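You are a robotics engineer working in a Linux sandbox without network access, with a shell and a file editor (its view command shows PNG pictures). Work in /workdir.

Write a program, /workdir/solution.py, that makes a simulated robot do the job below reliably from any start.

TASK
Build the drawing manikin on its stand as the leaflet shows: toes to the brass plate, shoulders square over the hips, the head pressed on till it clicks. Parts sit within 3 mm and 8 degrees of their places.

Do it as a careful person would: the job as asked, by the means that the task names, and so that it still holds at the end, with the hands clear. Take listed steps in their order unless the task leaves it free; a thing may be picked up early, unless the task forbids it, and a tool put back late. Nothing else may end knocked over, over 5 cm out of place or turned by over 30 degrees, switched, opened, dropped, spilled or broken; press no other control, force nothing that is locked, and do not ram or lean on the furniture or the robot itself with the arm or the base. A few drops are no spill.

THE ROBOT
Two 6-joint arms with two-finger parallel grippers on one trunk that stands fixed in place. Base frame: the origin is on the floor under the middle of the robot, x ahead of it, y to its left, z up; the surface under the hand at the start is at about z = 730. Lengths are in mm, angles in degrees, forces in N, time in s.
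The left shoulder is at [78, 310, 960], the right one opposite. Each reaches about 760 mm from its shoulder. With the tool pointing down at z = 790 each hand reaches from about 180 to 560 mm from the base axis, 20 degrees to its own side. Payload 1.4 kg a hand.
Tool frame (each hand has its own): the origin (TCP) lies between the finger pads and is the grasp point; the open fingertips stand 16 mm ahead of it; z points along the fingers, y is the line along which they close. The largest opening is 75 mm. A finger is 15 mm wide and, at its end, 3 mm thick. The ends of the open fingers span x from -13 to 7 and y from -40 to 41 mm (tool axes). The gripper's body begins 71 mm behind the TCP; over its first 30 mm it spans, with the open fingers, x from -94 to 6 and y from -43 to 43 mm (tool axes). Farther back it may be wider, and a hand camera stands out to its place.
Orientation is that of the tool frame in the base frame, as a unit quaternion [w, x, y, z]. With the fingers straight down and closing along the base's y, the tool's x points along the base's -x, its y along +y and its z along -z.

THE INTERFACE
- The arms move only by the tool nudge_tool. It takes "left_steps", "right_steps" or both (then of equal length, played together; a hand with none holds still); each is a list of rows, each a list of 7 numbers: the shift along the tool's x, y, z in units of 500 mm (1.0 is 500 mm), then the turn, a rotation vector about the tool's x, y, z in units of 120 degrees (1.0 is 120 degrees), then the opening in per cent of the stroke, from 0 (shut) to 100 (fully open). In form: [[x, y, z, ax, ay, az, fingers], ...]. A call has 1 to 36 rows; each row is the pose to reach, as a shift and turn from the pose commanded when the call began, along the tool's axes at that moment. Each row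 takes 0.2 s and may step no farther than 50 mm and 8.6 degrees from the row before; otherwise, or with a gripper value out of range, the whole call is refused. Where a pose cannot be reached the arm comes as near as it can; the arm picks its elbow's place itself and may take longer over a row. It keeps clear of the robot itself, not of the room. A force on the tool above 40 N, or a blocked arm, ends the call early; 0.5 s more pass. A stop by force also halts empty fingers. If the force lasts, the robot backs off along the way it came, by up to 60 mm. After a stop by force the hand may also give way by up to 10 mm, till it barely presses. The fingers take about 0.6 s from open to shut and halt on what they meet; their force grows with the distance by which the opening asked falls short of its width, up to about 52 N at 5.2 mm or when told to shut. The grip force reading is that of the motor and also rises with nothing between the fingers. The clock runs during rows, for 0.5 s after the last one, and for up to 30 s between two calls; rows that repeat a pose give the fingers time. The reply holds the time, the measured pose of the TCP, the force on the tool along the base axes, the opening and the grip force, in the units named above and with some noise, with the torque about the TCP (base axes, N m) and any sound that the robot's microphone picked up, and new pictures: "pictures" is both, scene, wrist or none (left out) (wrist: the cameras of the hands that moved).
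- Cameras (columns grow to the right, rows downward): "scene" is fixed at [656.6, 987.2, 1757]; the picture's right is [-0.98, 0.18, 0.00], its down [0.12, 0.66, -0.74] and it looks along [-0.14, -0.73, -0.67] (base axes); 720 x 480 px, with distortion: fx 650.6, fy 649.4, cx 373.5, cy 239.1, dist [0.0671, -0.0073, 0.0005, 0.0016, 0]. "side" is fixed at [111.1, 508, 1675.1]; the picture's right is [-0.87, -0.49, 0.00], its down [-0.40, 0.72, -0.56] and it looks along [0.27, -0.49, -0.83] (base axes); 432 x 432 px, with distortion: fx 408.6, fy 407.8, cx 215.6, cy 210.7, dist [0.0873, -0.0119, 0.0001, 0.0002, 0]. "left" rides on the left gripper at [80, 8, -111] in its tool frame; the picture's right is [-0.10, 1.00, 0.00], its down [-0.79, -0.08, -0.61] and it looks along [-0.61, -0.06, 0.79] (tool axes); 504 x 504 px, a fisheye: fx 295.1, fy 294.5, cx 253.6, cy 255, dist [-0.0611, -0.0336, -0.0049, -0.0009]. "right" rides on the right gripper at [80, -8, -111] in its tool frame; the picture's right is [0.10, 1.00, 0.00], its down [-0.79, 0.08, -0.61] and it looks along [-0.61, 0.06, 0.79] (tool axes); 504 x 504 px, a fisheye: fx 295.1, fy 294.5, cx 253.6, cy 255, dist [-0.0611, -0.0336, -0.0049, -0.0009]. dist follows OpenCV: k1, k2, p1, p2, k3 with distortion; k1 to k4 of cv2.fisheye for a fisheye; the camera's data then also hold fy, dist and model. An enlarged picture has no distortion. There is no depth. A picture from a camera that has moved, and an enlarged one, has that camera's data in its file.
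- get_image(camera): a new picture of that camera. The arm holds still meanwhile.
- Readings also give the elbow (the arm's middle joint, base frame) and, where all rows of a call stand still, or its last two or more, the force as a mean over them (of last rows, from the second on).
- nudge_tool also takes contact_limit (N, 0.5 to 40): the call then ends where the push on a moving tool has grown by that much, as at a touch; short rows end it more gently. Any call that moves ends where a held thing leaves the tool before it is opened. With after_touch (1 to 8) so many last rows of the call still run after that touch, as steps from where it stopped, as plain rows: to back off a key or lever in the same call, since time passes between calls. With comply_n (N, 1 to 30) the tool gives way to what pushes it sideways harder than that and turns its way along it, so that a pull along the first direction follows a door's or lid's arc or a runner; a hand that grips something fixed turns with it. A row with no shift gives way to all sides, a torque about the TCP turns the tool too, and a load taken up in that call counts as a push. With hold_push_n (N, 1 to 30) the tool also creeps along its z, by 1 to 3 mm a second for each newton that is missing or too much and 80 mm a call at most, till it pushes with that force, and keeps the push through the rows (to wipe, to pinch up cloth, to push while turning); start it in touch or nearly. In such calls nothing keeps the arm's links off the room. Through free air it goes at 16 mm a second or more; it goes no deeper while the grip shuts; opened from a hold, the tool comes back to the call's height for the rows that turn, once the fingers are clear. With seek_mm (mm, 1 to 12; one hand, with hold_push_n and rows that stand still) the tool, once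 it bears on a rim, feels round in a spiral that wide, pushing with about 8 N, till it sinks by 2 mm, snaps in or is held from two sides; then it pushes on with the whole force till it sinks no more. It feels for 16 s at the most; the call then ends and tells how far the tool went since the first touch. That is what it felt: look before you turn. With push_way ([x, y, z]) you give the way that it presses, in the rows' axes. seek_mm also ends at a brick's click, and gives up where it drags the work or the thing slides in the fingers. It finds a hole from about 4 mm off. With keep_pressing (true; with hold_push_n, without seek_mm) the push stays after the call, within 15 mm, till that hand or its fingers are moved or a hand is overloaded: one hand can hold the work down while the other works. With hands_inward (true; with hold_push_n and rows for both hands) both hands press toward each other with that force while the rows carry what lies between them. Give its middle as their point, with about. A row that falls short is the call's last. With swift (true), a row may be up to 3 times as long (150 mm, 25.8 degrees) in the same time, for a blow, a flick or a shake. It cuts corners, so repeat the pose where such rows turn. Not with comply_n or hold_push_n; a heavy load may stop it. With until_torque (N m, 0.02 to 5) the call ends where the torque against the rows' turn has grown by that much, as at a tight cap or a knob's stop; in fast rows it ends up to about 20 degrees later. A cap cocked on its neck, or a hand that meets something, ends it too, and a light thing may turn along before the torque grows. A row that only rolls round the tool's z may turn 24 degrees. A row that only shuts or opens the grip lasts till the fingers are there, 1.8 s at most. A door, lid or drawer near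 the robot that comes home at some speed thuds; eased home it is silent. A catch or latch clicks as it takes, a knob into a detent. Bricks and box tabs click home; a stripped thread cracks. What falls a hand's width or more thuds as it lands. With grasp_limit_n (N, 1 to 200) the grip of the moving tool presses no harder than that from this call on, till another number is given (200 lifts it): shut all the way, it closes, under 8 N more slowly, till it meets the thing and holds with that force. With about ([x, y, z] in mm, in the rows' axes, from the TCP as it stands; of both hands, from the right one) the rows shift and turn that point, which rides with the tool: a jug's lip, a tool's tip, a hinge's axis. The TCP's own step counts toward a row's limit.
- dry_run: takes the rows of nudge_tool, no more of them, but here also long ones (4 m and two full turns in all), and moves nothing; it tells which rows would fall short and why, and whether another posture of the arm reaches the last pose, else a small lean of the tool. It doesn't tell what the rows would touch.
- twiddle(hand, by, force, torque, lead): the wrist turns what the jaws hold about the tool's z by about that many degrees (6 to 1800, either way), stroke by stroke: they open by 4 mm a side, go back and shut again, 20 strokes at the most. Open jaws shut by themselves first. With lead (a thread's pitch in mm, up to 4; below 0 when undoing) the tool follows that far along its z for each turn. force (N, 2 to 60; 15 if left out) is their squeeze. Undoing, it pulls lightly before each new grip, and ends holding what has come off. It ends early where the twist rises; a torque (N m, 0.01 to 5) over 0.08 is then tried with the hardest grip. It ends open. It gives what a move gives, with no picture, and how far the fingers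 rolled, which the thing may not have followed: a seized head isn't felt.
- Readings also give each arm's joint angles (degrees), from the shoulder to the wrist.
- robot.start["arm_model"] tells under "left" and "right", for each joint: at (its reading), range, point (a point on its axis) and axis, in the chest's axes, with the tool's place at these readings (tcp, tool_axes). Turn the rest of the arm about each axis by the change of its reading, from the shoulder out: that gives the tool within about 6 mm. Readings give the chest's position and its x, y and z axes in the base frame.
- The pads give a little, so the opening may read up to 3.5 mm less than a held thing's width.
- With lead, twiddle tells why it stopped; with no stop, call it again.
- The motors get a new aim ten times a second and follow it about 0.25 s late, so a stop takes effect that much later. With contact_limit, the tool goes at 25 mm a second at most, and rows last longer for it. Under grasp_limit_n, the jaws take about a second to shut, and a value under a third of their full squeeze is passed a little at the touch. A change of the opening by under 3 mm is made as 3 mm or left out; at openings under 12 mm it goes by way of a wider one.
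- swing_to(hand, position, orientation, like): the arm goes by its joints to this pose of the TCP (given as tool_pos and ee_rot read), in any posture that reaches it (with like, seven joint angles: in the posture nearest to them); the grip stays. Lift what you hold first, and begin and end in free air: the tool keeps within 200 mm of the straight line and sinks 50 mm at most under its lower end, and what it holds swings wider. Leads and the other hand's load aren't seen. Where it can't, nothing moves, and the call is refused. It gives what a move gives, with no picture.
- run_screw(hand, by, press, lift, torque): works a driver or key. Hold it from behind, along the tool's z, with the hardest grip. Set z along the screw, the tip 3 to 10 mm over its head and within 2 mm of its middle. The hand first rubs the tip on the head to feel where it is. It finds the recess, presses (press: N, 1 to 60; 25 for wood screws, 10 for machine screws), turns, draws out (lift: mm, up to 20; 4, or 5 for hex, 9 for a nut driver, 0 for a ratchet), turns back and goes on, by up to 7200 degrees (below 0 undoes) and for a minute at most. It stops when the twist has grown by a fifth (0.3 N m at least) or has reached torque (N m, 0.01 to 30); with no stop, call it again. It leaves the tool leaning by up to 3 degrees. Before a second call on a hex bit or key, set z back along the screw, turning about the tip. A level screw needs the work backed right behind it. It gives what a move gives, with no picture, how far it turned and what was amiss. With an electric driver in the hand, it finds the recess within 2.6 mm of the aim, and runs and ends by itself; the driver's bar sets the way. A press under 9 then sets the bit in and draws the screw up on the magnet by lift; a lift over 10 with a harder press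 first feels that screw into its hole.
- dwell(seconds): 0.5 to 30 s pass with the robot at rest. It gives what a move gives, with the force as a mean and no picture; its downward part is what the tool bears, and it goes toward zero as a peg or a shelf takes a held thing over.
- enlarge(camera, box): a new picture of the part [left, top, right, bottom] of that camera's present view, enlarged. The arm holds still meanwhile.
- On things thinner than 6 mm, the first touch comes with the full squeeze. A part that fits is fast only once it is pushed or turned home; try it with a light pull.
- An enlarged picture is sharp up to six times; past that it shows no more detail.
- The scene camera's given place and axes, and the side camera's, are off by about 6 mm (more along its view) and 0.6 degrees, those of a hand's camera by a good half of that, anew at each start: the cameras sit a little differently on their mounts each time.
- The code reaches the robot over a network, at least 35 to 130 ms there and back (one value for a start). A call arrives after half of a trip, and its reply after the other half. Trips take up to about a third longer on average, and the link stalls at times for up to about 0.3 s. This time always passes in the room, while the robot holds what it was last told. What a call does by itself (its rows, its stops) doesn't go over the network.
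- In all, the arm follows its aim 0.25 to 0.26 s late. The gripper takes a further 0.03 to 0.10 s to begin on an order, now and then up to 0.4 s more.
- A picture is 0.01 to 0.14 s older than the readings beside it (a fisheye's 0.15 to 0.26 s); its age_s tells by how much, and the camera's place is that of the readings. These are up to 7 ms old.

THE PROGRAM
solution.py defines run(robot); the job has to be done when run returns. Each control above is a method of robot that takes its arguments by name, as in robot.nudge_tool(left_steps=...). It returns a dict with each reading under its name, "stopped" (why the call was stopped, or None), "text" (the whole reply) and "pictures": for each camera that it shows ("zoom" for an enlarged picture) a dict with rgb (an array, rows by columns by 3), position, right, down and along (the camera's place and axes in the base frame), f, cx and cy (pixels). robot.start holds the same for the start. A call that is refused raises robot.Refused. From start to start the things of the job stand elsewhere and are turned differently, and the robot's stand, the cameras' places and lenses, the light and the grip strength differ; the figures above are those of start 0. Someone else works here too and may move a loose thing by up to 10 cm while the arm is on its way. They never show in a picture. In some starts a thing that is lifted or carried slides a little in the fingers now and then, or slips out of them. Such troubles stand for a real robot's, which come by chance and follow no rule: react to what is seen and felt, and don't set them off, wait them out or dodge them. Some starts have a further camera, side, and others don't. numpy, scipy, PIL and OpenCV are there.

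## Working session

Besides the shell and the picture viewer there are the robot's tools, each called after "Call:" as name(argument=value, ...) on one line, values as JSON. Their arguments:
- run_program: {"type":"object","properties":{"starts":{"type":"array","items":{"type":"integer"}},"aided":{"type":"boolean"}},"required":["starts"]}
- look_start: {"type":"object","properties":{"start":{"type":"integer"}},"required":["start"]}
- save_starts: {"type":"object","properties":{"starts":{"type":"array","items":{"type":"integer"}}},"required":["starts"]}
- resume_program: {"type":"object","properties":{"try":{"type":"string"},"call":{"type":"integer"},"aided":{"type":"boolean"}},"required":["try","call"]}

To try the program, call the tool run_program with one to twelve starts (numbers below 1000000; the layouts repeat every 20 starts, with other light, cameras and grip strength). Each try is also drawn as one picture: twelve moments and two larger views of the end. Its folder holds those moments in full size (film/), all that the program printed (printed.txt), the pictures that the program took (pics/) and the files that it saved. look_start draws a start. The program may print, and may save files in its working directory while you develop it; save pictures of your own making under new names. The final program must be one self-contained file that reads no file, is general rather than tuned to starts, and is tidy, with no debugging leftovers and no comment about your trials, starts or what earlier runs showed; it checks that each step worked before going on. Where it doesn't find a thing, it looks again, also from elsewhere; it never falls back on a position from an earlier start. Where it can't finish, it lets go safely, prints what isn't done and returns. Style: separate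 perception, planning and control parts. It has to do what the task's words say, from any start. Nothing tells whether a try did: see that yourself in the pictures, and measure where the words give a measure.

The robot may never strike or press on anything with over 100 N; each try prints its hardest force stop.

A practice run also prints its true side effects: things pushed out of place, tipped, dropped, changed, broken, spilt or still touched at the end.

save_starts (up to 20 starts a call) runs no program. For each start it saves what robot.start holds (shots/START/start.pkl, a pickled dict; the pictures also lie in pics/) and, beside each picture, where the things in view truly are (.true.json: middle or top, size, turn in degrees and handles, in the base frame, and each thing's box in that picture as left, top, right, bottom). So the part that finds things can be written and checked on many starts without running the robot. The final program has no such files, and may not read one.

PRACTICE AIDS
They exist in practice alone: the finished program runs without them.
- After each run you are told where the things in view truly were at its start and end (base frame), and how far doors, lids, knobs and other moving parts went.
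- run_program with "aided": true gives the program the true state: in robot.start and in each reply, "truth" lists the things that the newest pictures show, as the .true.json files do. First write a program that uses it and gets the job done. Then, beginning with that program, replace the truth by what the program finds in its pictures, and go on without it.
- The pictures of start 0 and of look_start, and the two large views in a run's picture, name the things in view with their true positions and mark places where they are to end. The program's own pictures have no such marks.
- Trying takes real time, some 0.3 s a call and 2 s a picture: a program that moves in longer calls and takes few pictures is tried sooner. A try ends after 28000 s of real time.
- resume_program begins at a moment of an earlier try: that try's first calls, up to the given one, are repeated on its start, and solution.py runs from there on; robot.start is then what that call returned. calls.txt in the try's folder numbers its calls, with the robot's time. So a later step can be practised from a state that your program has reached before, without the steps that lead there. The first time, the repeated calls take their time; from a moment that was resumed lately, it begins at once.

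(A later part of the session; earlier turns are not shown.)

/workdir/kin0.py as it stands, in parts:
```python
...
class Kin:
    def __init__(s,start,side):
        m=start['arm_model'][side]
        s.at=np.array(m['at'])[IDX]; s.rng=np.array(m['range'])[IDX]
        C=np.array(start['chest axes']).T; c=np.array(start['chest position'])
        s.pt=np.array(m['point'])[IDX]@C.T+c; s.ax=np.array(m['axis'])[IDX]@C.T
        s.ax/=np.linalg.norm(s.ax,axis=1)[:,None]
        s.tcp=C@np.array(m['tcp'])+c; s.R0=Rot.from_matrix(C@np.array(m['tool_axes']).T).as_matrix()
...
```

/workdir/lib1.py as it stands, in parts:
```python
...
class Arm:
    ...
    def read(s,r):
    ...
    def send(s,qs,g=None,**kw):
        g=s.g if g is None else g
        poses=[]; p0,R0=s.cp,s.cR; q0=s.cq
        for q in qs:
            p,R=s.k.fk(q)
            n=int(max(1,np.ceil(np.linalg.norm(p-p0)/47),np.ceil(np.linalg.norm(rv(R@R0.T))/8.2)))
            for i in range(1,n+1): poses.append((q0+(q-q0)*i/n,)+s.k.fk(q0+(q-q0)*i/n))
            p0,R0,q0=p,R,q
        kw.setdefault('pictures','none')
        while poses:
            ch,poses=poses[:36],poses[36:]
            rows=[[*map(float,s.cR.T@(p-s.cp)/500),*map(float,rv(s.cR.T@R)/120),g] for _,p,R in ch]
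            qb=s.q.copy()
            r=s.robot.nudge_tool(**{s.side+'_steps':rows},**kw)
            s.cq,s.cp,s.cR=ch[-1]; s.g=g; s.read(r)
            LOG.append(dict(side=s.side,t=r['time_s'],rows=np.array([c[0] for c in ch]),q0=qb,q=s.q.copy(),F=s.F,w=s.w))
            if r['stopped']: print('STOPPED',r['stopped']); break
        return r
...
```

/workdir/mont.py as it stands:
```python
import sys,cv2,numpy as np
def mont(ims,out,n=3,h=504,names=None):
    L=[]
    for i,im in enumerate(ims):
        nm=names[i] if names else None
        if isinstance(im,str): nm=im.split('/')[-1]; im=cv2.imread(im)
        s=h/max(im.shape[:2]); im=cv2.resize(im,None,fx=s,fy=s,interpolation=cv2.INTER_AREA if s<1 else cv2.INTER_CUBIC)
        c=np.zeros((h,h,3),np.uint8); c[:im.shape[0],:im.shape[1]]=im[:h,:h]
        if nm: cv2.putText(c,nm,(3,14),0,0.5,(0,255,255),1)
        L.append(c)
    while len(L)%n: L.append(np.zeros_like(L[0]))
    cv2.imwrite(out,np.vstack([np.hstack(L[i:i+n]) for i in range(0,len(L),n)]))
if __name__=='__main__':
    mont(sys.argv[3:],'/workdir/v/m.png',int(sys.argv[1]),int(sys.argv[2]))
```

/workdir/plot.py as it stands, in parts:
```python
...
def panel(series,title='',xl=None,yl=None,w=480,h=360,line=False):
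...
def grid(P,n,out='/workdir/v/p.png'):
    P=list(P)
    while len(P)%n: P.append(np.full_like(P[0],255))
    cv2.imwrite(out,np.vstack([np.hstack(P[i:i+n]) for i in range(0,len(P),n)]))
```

View /workdir/v/m.png

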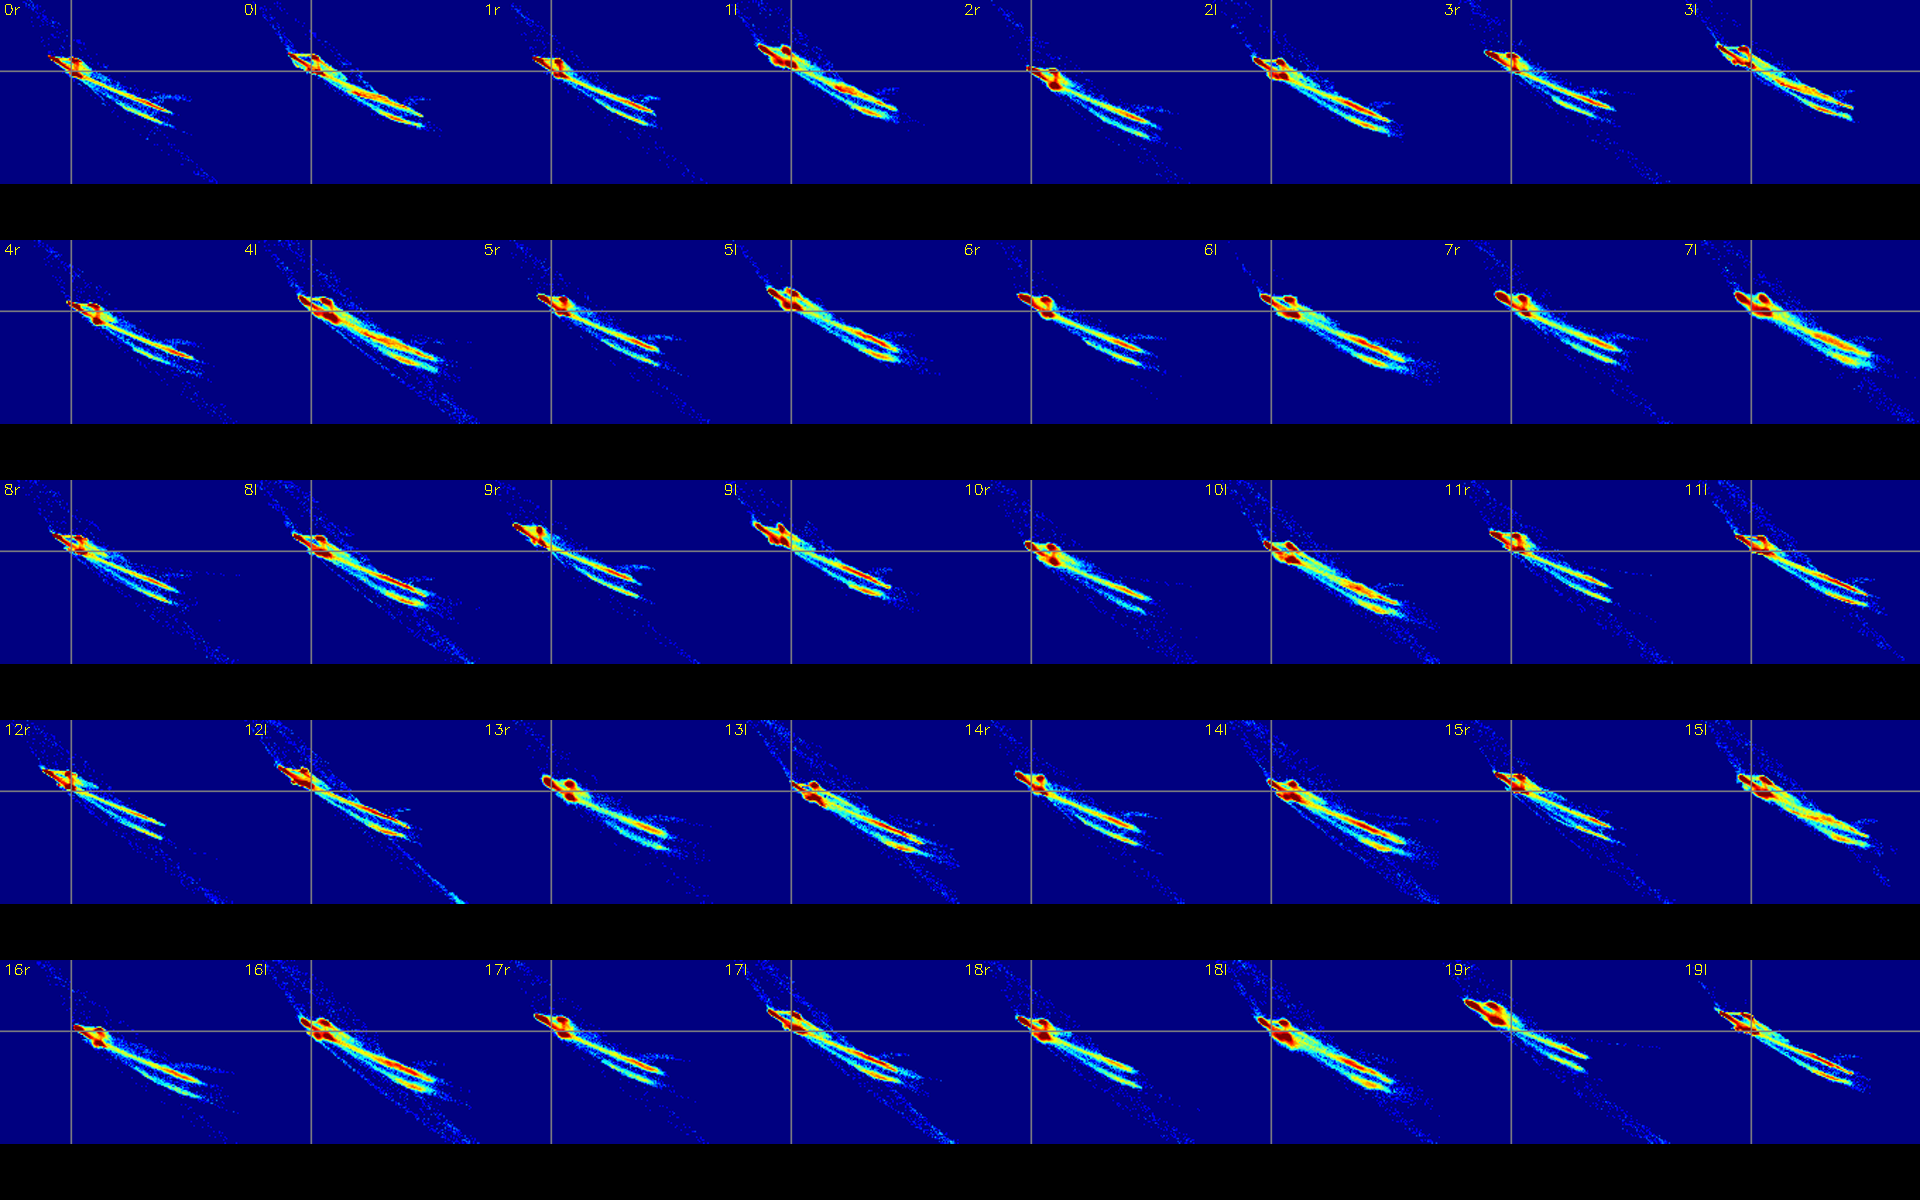

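```bash
mkdir -p /workdir/src; cd /workdir; cat > src/a_geom.py <<'EOF'
import cv2
import numpy as np
from scipy.spatial.transform import Rotation

# ======================================================================================
# Geometry. Frames are 4x4 matrices; lengths are in mm, angles in degrees.
# ======================================================================================

RAD = np.pi / 180


def frame(at=(0, 0, 0), turn=(0, 0, 0)):
    """The frame with this origin and rotation vector."""
    T = np.eye(4)
    T[:3, :3] = cv2.Rodrigues(np.asarray(turn, float) * RAD)[0]
    T[:3, 3] = at
    return T


def twist(T):
    """Shift and rotation vector of a frame."""
    return np.r_[T[:3, 3], Rotation.from_matrix(T[:3, :3]).as_rotvec(degrees=True)]


def inv(T):
    out = np.eye(4)
    out[:3, :3] = T[:3, :3].T
    out[:3, 3] = -T[:3, :3].T @ T[:3, 3]
    return out


def apply(T, points):
    return np.asarray(points, float) @ T[:3, :3].T + T[:3, 3]


def shifted(T, by):
    """The frame moved along the base axes."""
    return frame(by) @ T


def norm(v):
    return np.linalg.norm(v, axis=-1)


def unit(v):
    return v / np.maximum(norm(v), 1e-9)[..., None]


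def adjoint(T):
    """Carries a small motion given in frame T into the frame that T is given in."""
    R, p = T[:3, :3], T[:3, 3]
    A = np.zeros((6, 6))
    A[:3, :3] = A[3:, 3:] = R
    A[:3, 3:] = np.cross(p, R.T).T * RAD
    return A


def difference(T, goal):
    """Shift and turn, along the base axes, from a frame to a goal."""
    return np.r_[goal[:3, 3] - T[:3, 3], twist(goal @ inv(T))[3:]]


def between(T, goal, share):
    d = difference(T, goal) * share
    out = frame(turn=d[3:]) @ T
    out[:3, 3] = T[:3, 3] + d[:3]
    return out


def heading(T):
    return np.arctan2(T[1, 0], T[0, 0]) / RAD


def wrap(angle, period=360):
    return (angle + period / 2) % period - period / 2
EOF
cat > src/c_vision.py <<'EOF'


WOOD, STEEL, WALNUT, BRASS, DARK = range(5)


class Shape:
    """A solid made of lofts, each a stack of closed rings of one material."""

    def __init__(self, *lofts):
        points, edges, sides, normals, centres, materials = [], [], [], [], [], []
        self.cells = []
        first_point = first_face = 0
        for rings, material in lofts:
            count, around = rings.shape[:2]
            ends = [np.broadcast_to(r.mean(0), (1, around, 3)) for r in (rings[0], rings[-1])]
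            capped = np.concatenate([ends[0], rings, ends[1]])
            a, d = capped[:-1], capped[1:]
            b, c = np.roll(a, -1, 1), np.roll(d, -1, 1)
            normal = unit(np.cross(c - a, d - b)).reshape(-1, 3)
            centre = ((a + b + c + d) / 4).reshape(-1, 3)
            point = np.arange(count * around).reshape(count, around)
            face = np.arange((count + 1) * around).reshape(count + 1, around)
            edge = np.c_[np.r_[point.ravel(), point[:-1].ravel()],
                         np.r_[np.roll(point, -1, 1).ravel(), point[1:].ravel()]]
            side = np.c_[np.r_[face[:-1].ravel(), np.roll(face[1:-1], 1, 1).ravel()],
                         np.r_[face[1:].ravel(), face[1:-1].ravel()]]
            convex = ((centre[side[:, 1]] - centre[side[:, 0]])
                      * (normal[side[:, 1]] - normal[side[:, 0]])).sum(1) > -1e-9
            points.append(rings.reshape(-1, 3))
            edges.append(edge[convex] + first_point)
            sides.append(side[convex] + first_face)
            normals.append(normal)
            centres.append(centre)
            materials.append(np.full(convex.sum(), material))
            self.cells += [(first_point + i * around, first_point + (i + 2) * around, material)
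                           for i in range(count - 1)]
            first_point += point.size
            first_face += face.size
        self.points, self.edges, self.sides, self.normals, self.centres, self.materials = map(
            np.concatenate, (points, edges, sides, normals, centres, materials))
        self.middle = (self.points.max(0) + self.points.min(0)) / 2
        self.radius = norm(self.points - self.middle).max()


def loft(profile, material=WOOD, square=2.0, at=np.eye(4), around=28):
    """Rings from rows (z, radius) or (z, half depth, half width); 'square' is the superellipse's power."""
    profile = np.asarray(profile, float)
    angle = (np.arange(around) + 0.5) * 2 * np.pi / around
    x, y = (np.sign(f) * np.abs(f) ** (2 / square) for f in (np.cos(angle), np.sin(angle)))
    rings = np.stack([np.outer(profile[:, 1], x), np.outer(profile[:, -1], y),
                      np.outer(profile[:, 0], np.ones(around))], -1)
    return apply(at, rings), material


def ball(centre, radius, low, high, at=np.eye(4)):
    """The slice of a sphere between two heights."""
    angle = np.linspace(*np.arcsin(np.clip((np.array([low, high]) - centre) / radius, -0.995, 0.995)), 8)
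    return loft(np.c_[centre + radius * np.sin(angle), radius * np.cos(angle)], at=at)


def pin(low, high, at=np.eye(4)):
    return loft([(low, 3), (high - 1.2, 3), (high, 1.8)], STEEL, at=at, around=16)


def block(sections, material=DARK):
    """Rectangular rings from rows (z, least x, most x, least y, most y)."""
    return np.array([[(x0, y0, z), (x1, y0, z), (x1, y1, z), (x0, y1, z)]
                     for z, x0, x1, y0, y1 in sections], float), material


class Node:
    """Anything whose frame is estimated: a camera or, with a shape, a body."""

    def __init__(self, pose, shape=None, name=""):
        self.pose, self.shape, self.name = pose, shape, name


def ramp(x, low, high):
    return np.clip((x - low) / (high - low), 0, 1)


def chroma(rgb):
    log = np.log(rgb + 4)
    return np.stack([log[..., 0] - log[..., 2], log[..., 0] - log[..., 1]], -1)


def sample(image, uv):
    flat = np.ascontiguousarray(uv.reshape(len(uv), -1, 2), np.float32)
    out = cv2.remap(image, flat, None, cv2.INTER_LINEAR, borderMode=cv2.BORDER_REPLICATE)
    return out.reshape(uv.shape[:-1] + image.shape[2:])


class Lens:
    def __init__(self, picture):
        self.focal = np.array([picture["f"], picture.get("fy", picture["f"])])
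        self.centre = np.array([picture["cx"], picture["cy"]])
        self.fisheye = np.asarray(picture["dist"]) if picture.get("model") == "fisheye" else None
        self.size = np.array(picture["rgb"].shape[1::-1])

    def project(self, points):
        """Pixels of points in the camera's frame."""
        if self.fisheye is None:
            flat = points[..., :2] / np.maximum(points[..., 2:], 1e-3)
        else:
            off = np.maximum(norm(points[..., :2]), 1e-9)
            angle = np.minimum(np.arctan2(off, points[..., 2]), 1.25)
            bent = angle * np.polyval(np.r_[self.fisheye[::-1], 1], angle ** 2)
            flat = points[..., :2] * (bent / off)[..., None]
        return flat * self.focal + self.centre

    def sees(self, uv, margin=4):
        inside = ((uv > margin) & (uv < self.size - 1 - margin)).all(-1)
        if self.fisheye is not None:
            inside &= norm(uv - self.centre) < 0.92 * self.focal[0] - margin
        return inside


class View:
    """A picture, the camera that took it, and how much each pixel looks like each material."""

    def __init__(self, picture, camera, grey):
        self.lens, self.camera = Lens(picture), camera
        self.rgb = cv2.GaussianBlur(picture["rgb"].astype(np.float32), (0, 0), 0.7)
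        smooth = cv2.GaussianBlur(self.rgb, (0, 0), 0.8)
        warm, red = np.moveaxis(chroma(smooth) - np.float32(grey), -1, 0)
        hue = red - 0.39 * warm
        light = smooth.mean(-1)
        self.looks = {
            WOOD: ramp(warm, 0.18, 0.45) * ramp(hue, 0.13, 0.06) * ramp(hue, -0.17, -0.11),
            WALNUT: ramp(warm, 0.0, 0.2) * ramp(hue - 0.04 * warm, -0.01, 0.04),
            BRASS: ramp(warm, 0.3, 0.5) * ramp(hue, -0.02, -0.1),
            DARK: ramp(light, 75, 45) * ramp(warm, 0.3, 0.15),
        }


class Outline:
    """The visible outline of each body in one view, as points with outward normals."""

    def __init__(self, view, bodies, spacing=4.0):
        lens = view.lens
        self.labels = np.full(lens.size[::-1], -1, np.int16)
        self.depths = np.full(lens.size[::-1], 1e6, np.float32)
        self.bodies = bodies
        shown, cells = [], []
        for index, body in enumerate(bodies):
            T = inv(view.camera.pose) @ body.pose
            points = apply(T, body.shape.points)
            uv = np.clip(lens.project(points), -2e4, 2e4)
            ahead = points[:, 2] > 0.25 * norm(points)
            if not ahead.any() or (uv[ahead].max(0) < -60).any() or (uv[ahead].min(0) > lens.size + 60).any():
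                continue
            shown.append((index, T, uv, ahead))
            for start, stop, material in body.shape.cells:
                if ahead[start:stop].all():
                    depth = norm(points[start:stop].mean(0)) + (60 if material == WALNUT else 0)
                    cells.append((depth, index * 8 + material, uv[start:stop]))
        for depth, label, uv in sorted(cells, key=lambda cell: -cell[0]):
            hull = cv2.convexHull(np.round(uv * 8).astype(np.int32))
            cv2.fillConvexPoly(self.labels, hull, label, shift=3)
            cv2.fillConvexPoly(self.depths, hull, float(depth), shift=3)
        traced = [self.trace(lens, spacing, *entry) for entry in shown]
        empty = (np.zeros(0, int), np.zeros(0, int), np.zeros((0, 3)), np.zeros((0, 2)), np.zeros((0, 2)),
                 np.zeros(0, bool), np.zeros((0, 3)))
        self.owner, self.material, self.point, self.uv, self.normal, self.faint, self.source = map(
            np.concatenate, zip(empty, *traced))

    def trace(self, lens, spacing, index, T, uv, ahead):
        shape = self.bodies[index].shape
        facing = ((inv(T)[:3, 3] - shape.centres) * shape.normals).sum(1) > 0
        rim = np.flatnonzero((facing[shape.sides[:, 0]] != facing[shape.sides[:, 1]])
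                             & ahead[shape.edges].all(1))
        ends = shape.edges[rim]
        along = uv[ends[:, 1]] - uv[ends[:, 0]]
        length = np.minimum(norm(along), 1500) + 1e-6
        total = np.cumsum(length)
        spots = np.arange(spacing / 2, length.sum(), spacing)
        which = np.minimum(np.searchsorted(total, spots), len(rim) - 1)
        share = (1 - (total[which] - spots) / length[which])[:, None]
        rim, ends = rim[which], ends[which]
        start, stop = shape.points[ends[:, 0]], shape.points[ends[:, 1]]
        point = start + (stop - start) * share
        at = lens.project(apply(T, point))
        tangent = unit(lens.project(apply(T, point + 0.01 * (stop - start))) - at)
        normal = tangent[:, ::-1] * [1, -1]
        outward = lens.project(apply(T, point + 0.1 * shape.normals[shape.sides[rim]].sum(1))) - at
        normal *= np.sign((normal * outward).sum(1))[:, None]
        material = shape.materials[rim]
        inner, outer = (tuple(np.clip(np.round(at + step * normal), 0, lens.size - 1).astype(int).T[::-1])
                        for step in (-1.5, 2.5))
        own = index * 8 + material
        beyond = self.labels[outer]
        keep = (lens.sees(at, 6) & (self.labels[inner] == own) & (beyond != own)
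                & (self.depths[outer] > self.depths[inner])
                & ((beyond // 8 != index) | (material == BRASS) | (material == STEEL)))
        faint = (beyond >= 0) & (beyond % 8 == material)
        return (np.full(keep.sum(), index), material[keep], point[keep], at[keep], normal[keep], faint[keep],
                np.c_[ends, share][keep])


def find_edges(view, material, uv, normal, reach):
    """How far along each normal the material ends, and how clear that edge is (0 to 1)."""
    half = 4
    steps = np.arange(-reach - half, reach + half + 1)
    tangent = normal[:, ::-1] * [1, -1]
    line = uv[:, None] + steps[None, :, None] * normal[:, None]
    lines = [line + side * tangent[:, None] for side in (-1.2, 0, 1.2)]
    colour = sum(sample(view.rgb, part) for part in lines) / 3
    look = np.zeros(colour.shape[:2])
    for kind, image in view.looks.items():
        rows = material == kind
        if rows.any():
            look[rows] = sum(sample(image, part[rows]) for part in lines) / 3
    width = 2 * reach + 1
    inside = sum(look[:, i:i + width] for i in range(0, half - 1)) / (half - 1)
    outside = sum(look[:, i:i + width] for i in range(half + 2, 2 * half + 1)) / (half - 1)
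    jump = norm(colour[:, half + 1:half + 1 + width] - colour[:, half - 1:half - 1 + width])
    jump /= jump.max(1, keepdims=True) + 1e-6
    offsets = steps[half:-half]
    score = (inside - outside) * (0.5 + 0.5 * jump) * (1 - 0.3 * (offsets / (reach + 1)) ** 2)
    best = score.argmax(1)
    rows = np.arange(len(uv))
    near = colour[rows[:, None], best[:, None] + np.arange(2 * half + 1)]
    contrast = near[:, -2:].mean(1) - near[:, :2].mean(1)
    slope = np.maximum((np.diff(near, axis=1) * unit(contrast)[:, None]).sum(-1), 0) ** 2
    fine = slope @ (np.arange(2 * half) - half + 0.5) / (slope.sum(1) + 1e-9)
    clear = ramp((inside - outside)[rows, best], 0.25, 0.6) * ramp(norm(contrast), 5, 14)
    offset = offsets[best] + fine
    return offset, clear * view.lens.sees(uv + offset[:, None] * normal)


def best_shift(view, material, uv, normal, reach):
    """The shift in the picture that lays an outline best on its material's edges."""
    pick = np.linspace(0, len(uv) - 1, min(len(uv), 260)).astype(int)
    material, uv, normal = material[pick], uv[pick], normal[pick]
    step = max(1.5, reach / 14)
    ticks = np.arange(-np.ceil(reach / step), np.ceil(reach / step) + 1) * step
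    shifts = np.stack(np.meshgrid(ticks, ticks), -1).reshape(-1, 2)
    score = np.zeros(len(shifts))
    gap = 1.5 + step
    for kind in set(material) & set(view.looks):
        image = cv2.GaussianBlur(view.looks[kind], (0, 0), 0.5 * step)
        rows = material == kind
        at = uv[rows, None] + shifts
        edge = sample(image, at - gap * normal[rows, None]) - sample(image, at + gap * normal[rows, None])
        score += (edge * view.lens.sees(at, 0)).sum(0)
    score *= 1 - 0.15 * (norm(shifts) / reach) ** 2
    return shifts[score.argmax()]


def edge_rows(view, body, point, normal):
    """Pixels of a body's points, and how they move along the normals with the body and the camera."""
    T = inv(view.camera.pose) @ body.pose
    seen = apply(T, point)
    uv = view.lens.project(seen)
    slope = np.stack([((view.lens.project(seen + d) - uv) * normal).sum(1) for d in np.eye(3) * 0.01], 1) / 0.01
    local = slope @ T[:3, :3]
    return uv, np.c_[local, np.cross(point, local) * RAD], -np.c_[slope, np.cross(seen, slope) * RAD]
EOF
cat > shapes_fit.py <<'EOF'
exec(open('/workdir/src/a_geom.py').read()); exec(open('/workdir/src/c_vision.py').read())
import pickle,glob,copy,json,os
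from mont import mont
np.set_printoptions(precision=2,suppress=True,linewidth=200)
P0=dict(
 shin=dict(body=[[0,9.2],[10,9.2],[20,7.2],[42,9.6],[58,11],[70,9.8]],ball=[78,10.6],top=86,foot=[8,33,9,5.5,11]),
 thigh=dict(body=[[0,9],[25,11.5],[51,13.5],[62,12]],ball=[70,11.8],top=78),
 upper=dict(body=[[0,7.5],[20,9.5],[42,8.3]],ball=[49,8.3],top=55),
 fore=dict(body=[[0,7.3],[14,8.5],[42,6]]),
 hand=dict(body=[[0,6.3],[7,7],[17,6]],palm=[[14,3.5,6],[24,4.8,10.5],[36,4,9.5],[44,2.5,5]],sq=[2.2]),
 hips=dict(body=[[0,17,29],[6,18.5,31],[20,17.5,29],[38,14,23]],sq=[2.6]),
 waist=dict(body=[[0,12.5],[4,15.3],[9,16],[14,15.3],[18,12.5]]),
 chest=dict(body=[[0,13,22],[20,17,28],[45,20,33],[62,18,31]],sq=[2.6],cap=[66,8,12],neck=[7,72],sh=[41,55,11,30,8]),
 head=dict(body=[[0,7],[6,11],[16,14.5],[27,15.5],[36,13],[41.5,8.5],[44,3]]),
 stand=dict(body=[[3,57],[19,57],[22,54]],pins=[15,36],plate=[-40,7,17]),
)
H=dict(shin=100,thigh=92,upper=69,fore=56,hand=44,hips=70,waist=18,chest=86,head=44)
def build(k,p):
    if k in('shin','thigh','upper'):
        L=[loft(p['body']),ball(p['ball'][0],p['ball'][1],p['body'][-1][0],p['top']),pin(p['top'],H[k])]
        if k=='shin':
            x0,x1,w,zc,h=p['foot']; r=2.5
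            L.append(loft([(x0,h/2-r,w-r),(x0+.3*r,h/2-.3*r,w-.3*r),(x0+r,h/2,w),(x1-r,h/2,w),(x1-.3*r,h/2-.3*r,w-.3*r),(x1,h/2-r,w-r)],square=5,at=frame((0,0,zc),(0,-90,0))))
    elif k=='fore': L=[loft(p['body']),pin(p['body'][-1][0],H[k])]
    elif k=='hand': L=[loft(p['body']),loft(p['palm'],square=p['sq'][0])]
    elif k=='hips': L=[loft(p['body'],square=p['sq'][0],around=40),pin(p['body'][-1][0],H[k])]
    elif k=='chest':
        L=[loft(list(p['body'])+[p['cap']],square=p['sq'][0],around=40),loft([(p['cap'][0],p['neck'][0]),(p['neck'][1],p['neck'][0])]),pin(p['neck'][1],86)]
        y,z,r,a,c=p['sh']
        for s in(1,-1):
            T=frame((0,s*y,z),(-s*a,0,0)); L+=[ball(0,r,-r,c,T),pin(c,c+14,T)]
    elif k=='stand':
        x,a,b=p['plate']; top=p['body'][-1][0]
        L=[loft(p['body'],WALNUT,around=64),block([(top,x-a,x+a,-b,b),(top+.5,x-a,x+a,-b,b)],BRASS)]+[pin(top,p['pins'][1],frame((0,s*p['pins'][0],0))) for s in(1,-1)]
    else: L=[loft(p['body'])]
    return Shape(*L)
PLACES=[('shin',555,136),('thigh',555,199),('upper',455,136),('fore',455,201),('hand',455,266),('hips',555,276),('waist',373,171),('shin',555,-94),('thigh',555,-157),('upper',455,-94),('fore',455,-159),('hand',455,-224),('chest',555,-264),('head',373,-129),('stand',520,21)]
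def campose(p):
    T=np.eye(4); T[:3,:3]=Rotation.from_matrix(np.c_[p['right'],p['down'],p['along']]).as_matrix(); T[:3,3]=p['position']; return T
def grey_of(pic):
    return chroma(pic['rgb'][440:500,200:300].reshape(-1,3).mean(0))
def overlay(view,out,off=None,clear=None,scale=2,gain=1.0):
    im=cv2.resize(np.clip(view.rgb[:,:,::-1]*gain,0,255).astype(np.uint8),None,fx=scale,fy=scale,interpolation=cv2.INTER_CUBIC)
    for i,u in enumerate(out.uv):
        c=(0,255,0)
        if out.faint[i]: c=(255,128,0)
        elif clear is not None and (clear[i]<.3): c=(0,0,255)
        elif off is not None and abs(off[i])>1.5: c=(0,255,255)
        cv2.circle(im,tuple(np.round(((u+.5)*scale-.5)*8).astype(int)),8,c,-1,cv2.LINE_AA,3)
    return im
def fitcam(view,bodies,prior,reach0=60,its=(14,10,7,5,4,4),sig=(6,6,6,3,3,3)):
    for it,reach in enumerate(its):
        o=Outline(view,bodies); ok=~o.faint&(o.material!=STEEL)&(o.material!=DARK)
        if ok.sum()<10: return o,None,None
        sh=best_shift(view,o.material[ok],o.uv[ok],o.normal[ok],reach0) if it==0 and reach0 else np.zeros(2)
        off,cl=find_edges(view,o.material,o.uv+sh,o.normal,reach); cl=cl*ok
        tgt=o.uv+sh+off[:,None]*o.normal
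        for inner in range(4):
            A=np.zeros((len(off),6)); r=np.zeros(len(off))
            for b in set(o.owner):
                m=o.owner==b; uv,Jb,Jc=edge_rows(view,bodies[b],o.point[m],o.normal[m]); A[m]=Jc; r[m]=((tgt[m]-uv)*o.normal[m]).sum(1)
            s=max(1.,reach/4); w=cl/(1+((r if inner or it else off)/s)**2)/s**2*.3
            W=np.diag(1/np.array(sig,float)**2); e=twist(inv(view.camera.pose)@prior)
            d=np.linalg.solve(A.T@(A*w[:,None])+W,A.T@(w*r)+W@e)
            view.camera.pose=view.camera.pose@frame(d[:3],d[3:])
    o=Outline(view,bodies); off,cl=find_edges(view,o.material,o.uv,o.normal,4)
    return o,off,cl
if __name__=='__main__':
    S={k:build(k,p) for k,p in P0.items()}
    bodies=[Node(frame((x,y,742)),S[k],k) for k,x,y in PLACES]
    st=pickle.load(open('shots/1/start.pkl','rb')); G={s:grey_of(st['pictures'][s]) for s in('left','right')}; print(G)
    ims=[];nm=[]
    for f in sorted(glob.glob('runs/007_start1/[RL]*_full.pkl')):
        p=pickle.load(open(f,'rb')); T=campose(p); v=View(p,Node(T.copy()),G[p['extra']['side']])
        o,off,cl=fitcam(v,bodies,T,30,(8,6,5,4,3,3))
        print(f,twist(inv(T)@v.camera.pose),len(off),(cl*(abs(off)<1.5)).sum().round())
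        ims.append(overlay(v,o,off,cl,gain=1.3));nm.append(f.split('/')[-1])
    mont(ims[:6],'v/m.png',3,660,nm[:6])
EOF
time python3 shapes_fit.py
```

```text
{'left': array([-0.05, -0.05]), 'right': array([0.04, 0.03])}
runs/007_start1/L0_full.pkl [ 2.07  2.75 -3.29  0.63 -0.26  0.37] 371 237.0
runs/007_start1/L1_full.pkl [ 3.15  6.93 -2.46  1.64 -0.18  1.11] 155 102.0
runs/007_start1/L2_full.pkl [ 5.45  2.68 -3.89  0.42 -0.34  1.1 ] 659 320.0
runs/007_start1/L3_full.pkl [ 6.35  3.75 -2.48  1.57 -0.8   1.49] 480 275.0
runs/007_start1/L4_full.pkl [ 2.13  3.81 -3.7   0.74 -0.2  -0.03] 535 294.0
runs/007_start1/R0_full.pkl [-0.3  -4.36 -2.64  0.41  0.34  2.17] 360 230.0
runs/007_start1/R1_full.pkl [ 3.25 -2.71 -2.8  -1.43 -2.31  1.38] 329 160.0
runs/007_start1/R2_full.pkl [-2.02 -5.19 -1.99  0.9   0.53  1.8 ] 468 265.0
runs/007_start1/R3_full.pkl [-0.02 -5.41 -1.62  0.53  0.41  2.12] 554 330.0
runs/007_start1/R4_full.pkl [ 3.89 -3.36 -2.3  -1.61 -1.92  0.93] 476 284.0
runs/007_start1/R5_full.pkl [-1.63 -6.55 -2.2   0.52  0.23  1.8 ] 605 341.0
runs/007_start1/R6_full.pkl [ 2.55  1.75  3.32  2.7  -0.43  2.06] 213 115.0
runs/007_start1/R7_full.pkl [-6.04 -6.43 -2.66  1.48  0.97  2.33] 577 345.0
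runs/007_start1/R8_full.pkl [ -4.35 -10.77  -0.9    0.9    0.24   2.88] 355 202.0
runs/007_start1/R9_full.pkl [  2.38 -10.81  -0.75  -1.04  -0.23   3.35] 366 198.0
real	0m3.220s
user	0m2.946s
sys	0m0.241s
```

View /workdir/v/m.png

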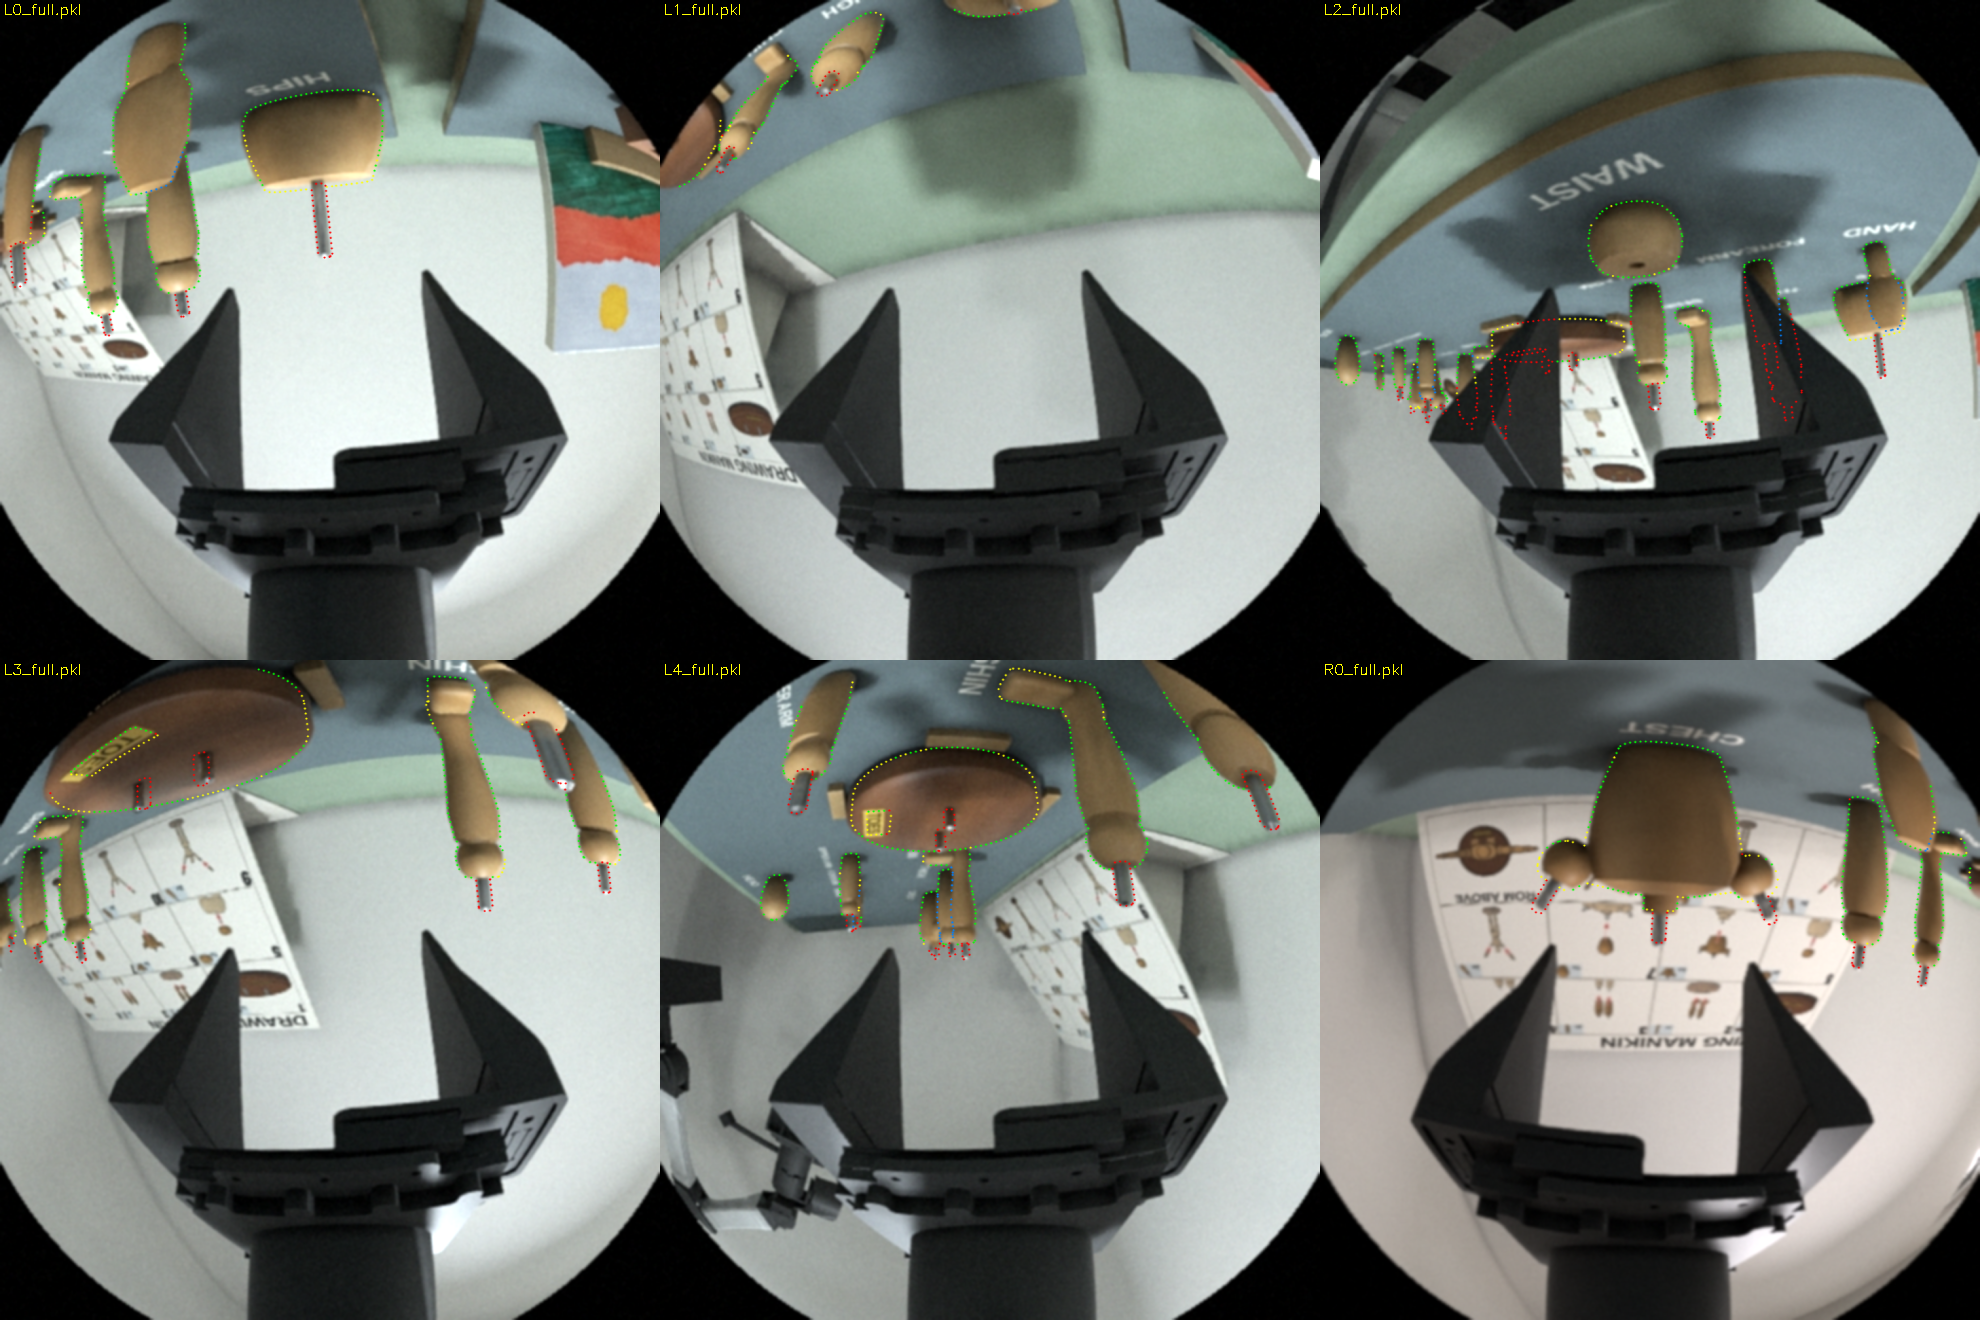

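```bash
cd /workdir; python3 - <<'EOF'
s=open('src/c_vision.py').read()
s=s.replace("""    score = (inside - outside) * (0.5""","""    inside[material == STEEL] = 1
    score = (inside - outside) * (0.5""")
open('src/c_vision.py','w').write(s)
EOF
cat > ba.py <<'EOF'
from shapes_fit import *
import sys
from plot import panel,grid
def flat(p):
    return np.concatenate([np.ravel(v) for v in p.values()]).astype(float)
def unflat(p,x):
    out={};i=0
    for k,v in p.items():
        a=np.array(v,float); out[k]=x[i:i+a.size].reshape(a.shape).tolist(); i+=a.size
    return out
def load(runs,bodies):
    views=[]
    for run in runs:
        st=pickle.load(open(f'shots/{run.split("start")[1]}/start.pkl','rb')); G={s:grey_of(st['pictures'][s]) for s in('left','right')}
        for f in sorted(glob.glob(f'runs/{run}/[RL]*_full.pkl')):
            p=pickle.load(open(f,'rb')); T=campose(p); v=View(p,Node(T.copy()),G[p['extra']['side']]); v.name=f; v.read=T; v.extra=p['extra']
            fitcam(v,bodies,T,30,(8,6,5,4,3,3)); v.parent=None; views.append(v); ip=len(views)-1
            for g in sorted(glob.glob(f.replace('full','*'))):
                if g==f: continue
                q=pickle.load(open(g,'rb')); Tz=campose(q)
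                z=View(q,Node(v.camera.pose@inv(T)@Tz),G[p['extra']['side']]); z.name=g; z.read=Tz; z.parent=ip; z.extra=q['extra']
                fitcam(z,bodies,z.camera.pose.copy(),0,(10,8,6),sig=(.5,.5,.5,.2,.2,.2)); views.append(z)
    return views
def ba(P,views,bodies,its,fixed=lambda k,n,i:False):
    keys=list(P); X={k:flat(P[k]) for k in keys}; X0={k:X[k].copy() for k in keys}
    o0={};n=6*len(views)
    for k in keys: o0[k]=n; n+=len(X[k])
    for reach in its:
        S={k:build(k,unflat(P[k],X[k])) for k in keys}
        D={k:np.stack([(build(k,unflat(P[k],X[k]+1e-3*e)).points-S[k].points)/1e-3 for e in np.eye(len(X[k]))],-1) for k in keys}
        for b in bodies: b.shape=S[b.name]
        Hh=np.zeros((n,n)); g=np.zeros(n); R=[]
        for vi,v in enumerate(views):
            o=Outline(v,bodies,3); 
            if len(o.uv)==0: continue
            off,cl=find_edges(v,o.material,o.uv,o.normal,reach); cl=cl*~o.faint*np.where(o.material==STEEL,.5,1); v.last=(o,off,cl)
            s=max(.7,reach/5); w=cl/(1+(off/s)**2)/s**2*(.3 if v.parent is None else 1)
            for b in set(o.owner):
                m=o.owner==b; k=bodies[b].name; uv,Jb,Jc=edge_rows(v,bodies[b],o.point[m],o.normal[m])
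                src=o.source[m]; i0,i1=src[:,0].astype(int),src[:,1].astype(int); sh=src[:,2,None,None]
                Js=np.einsum('ni,nip->np',Jb[:,:3],D[k][i0]*(1-sh)+D[k][i1]*sh)
                A=np.c_[Jc,Js]; ix=np.r_[vi*6+np.arange(6),o0[k]+np.arange(len(X[k]))]
                Hh[np.ix_(ix,ix)]+=A.T@(A*w[m,None]); g[ix]+=A.T@(w[m]*off[m])
                sc=norm(Jb[:,:3]); R+= [(k,z,e/c,c,mt) for z,e,c,ww,mt in zip(o.point[m,2],off[m],sc,cl[m],o.material[m]) if ww>.45 and v.parent is not None]
            ix=vi*6+np.arange(6)
            if v.parent is None:
                W=np.diag(1/np.array([8,8,8,3,3,3.])**2); Hh[np.ix_(ix,ix)]+=W; g[ix]+=W@twist(inv(v.camera.pose)@v.read)
            else:
                pv=views[v.parent]; e=twist(inv(v.camera.pose)@pv.camera.pose@inv(pv.read)@v.read); W=np.diag(1/np.array([.15]*3+[.05]*3)**2)
                A=np.c_[np.eye(6),-np.eye(6)]; ix=np.r_[ix,v.parent*6+np.arange(6)]; Hh[np.ix_(ix,ix)]+=A.T@W@A; g[ix]+=A.T@W@e
        for k in keys:
            ix=o0[k]+np.arange(len(X[k])); names=[(nm,i) for nm,v in P[k].items() for i in range(np.size(v))]
            w=np.array([1e8 if (nm=='body' and i==0 and k!='stand') or fixed(k,nm,i) else 1e2 if nm=='sq' else 2. for nm,i in names])
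            Hh[ix,ix]+=w; g[ix]+=w*(X0[k]-X[k])*np.where(w>1e6,1,.1)
        d=np.linalg.solve(Hh+1e-6*np.eye(n),g)
        for vi,v in enumerate(views): v.camera.pose=v.camera.pose@frame(d[vi*6:vi*6+3],d[vi*6+3:vi*6+6])
        for k in keys: X[k]+=np.clip(d[o0[k]:o0[k]+len(X[k])],-2,2)
        e=np.array([r[2] for r in R]); print(reach,len(e),np.median(abs(e)).round(3))
    return {k:unflat(P[k],X[k].round(2)) for k in keys},R
def report(P,R,views,sel=None):
    for k,p in P.items(): print(f' {k}=dict('+','.join(f'{a}={b}'.replace(' ','') for a,b in p.items())+'),')
    grid([panel([([r[1] for r in R if r[0]==k and (r[4]==STEEL)==s and r[3]>3]+[0],[r[2] for r in R if r[0]==k and (r[4]==STEEL)==s and r[3]>3]+[0]) for s in(False,True)],k,yl=(-1,1)) for k in P],4)
    os.makedirs('v/ov',exist_ok=True)
    for v in views:
        if hasattr(v,'last'): cv2.imwrite('v/ov/'+v.name.split('/')[1][:3]+v.name.split('/')[-1][:-4]+'.png',overlay(v,*v.last,gain=1.4))
if __name__=='__main__':
    P=json.load(open(sys.argv[1])) if os.path.exists(sys.argv[1]) else P0
    bodies=[Node(frame((x,y,742)),build(k,P[k]),k) for k,x,y in PLACES]
    views=load(sys.argv[3:],bodies)
    P,R=ba(P,views,bodies,(12,12,10,8,6,6,5,5,4,4,4))
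    json.dump(P,open(sys.argv[2],'w')); report(P,R,views)
    pickle.dump([(v.name,v.read,v.camera.pose,v.extra) for v in views],open('campo.pkl','wb'))
EOF
time python3 ba.py none P1.json 007_start1; cd v/ov; python3 ../../mont.py 3 660 007R0_chest.png 007R2_thighR.png 007R3_handR.png 007R3_foreR.png 007R5_head.png 007R8_stand.png 007L0_hips.png 007L2_waist.png 007R9_shinL.png
```

```text
12 12643 0.401
12 12656 0.218
10 12689 0.161
8 12681 0.145
6 12650 0.137
6 12628 0.131
5 12619 0.129
5 12604 0.126
4 12601 0.123
4 12583 0.119
4 12586 0.118
 shin=dict(body=[[0.0,8.92],[15.58,8.95],[22.32,7.08],[40.47,8.86],[57.87,11.05],[70.03,9.67]],ball=[78.13,9.98],top=86.07,foot=[6.22,31.99,8.54,5.72,10.76]),
 thigh=dict(body=[[0.0,9.22],[26.79,12.05],[51.88,13.5],[62.0,11.54]],ball=[69.26,11.64],top=78.41),
 upper=dict(body=[[0.0,8.44],[16.57,9.78],[42.32,8.15]],ball=[49.12,7.96],top=55.1),
 fore=dict(body=[[0.0,7.66],[14.0,8.28],[41.78,5.94]]),
 hand=dict(body=[[-0.0,6.09],[4.82,7.0],[15.85,6.7]],palm=[[13.85,2.75,6.31],[22.2,5.12,10.42],[34.16,5.0,10.1],[43.66,3.17,5.61]],sq=[1.97]),
 hips=dict(body=[[-0.0,17.04,29.3],[5.85,18.46,32.07],[15.67,19.13,31.13],[36.18,14.29,25.91]],sq=[2.49]),
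 waist=dict(body=[[-0.0,13.17],[4.92,15.38],[8.68,16.0],[13.53,15.36],[18.08,13.2]]),
 chest=dict(body=[[0.0,14.22,22.8],[23.76,18.99,29.42],[44.78,20.16,31.68],[58.7,18.17,28.08]],sq=[2.6],cap=[64.24,8.14,15.9],neck=[7.16,71.81],sh=[38.96,52.27,10.89,30.31,7.67]),
 head=dict(body=[[-0.0,7.07],[3.3,9.83],[15.78,14.41],[29.27,16.09],[37.87,12.74],[41.24,8.61],[43.79,3.18]]),
 stand=dict(body=[[5.98,59.97],[17.72,59.94],[22.14,54.71]],pins=[17.69,34.53],plate=[-42.96,5.99,19.89]),
real	0m12.105s
user	0m11.305s
sys	0m0.520s
```

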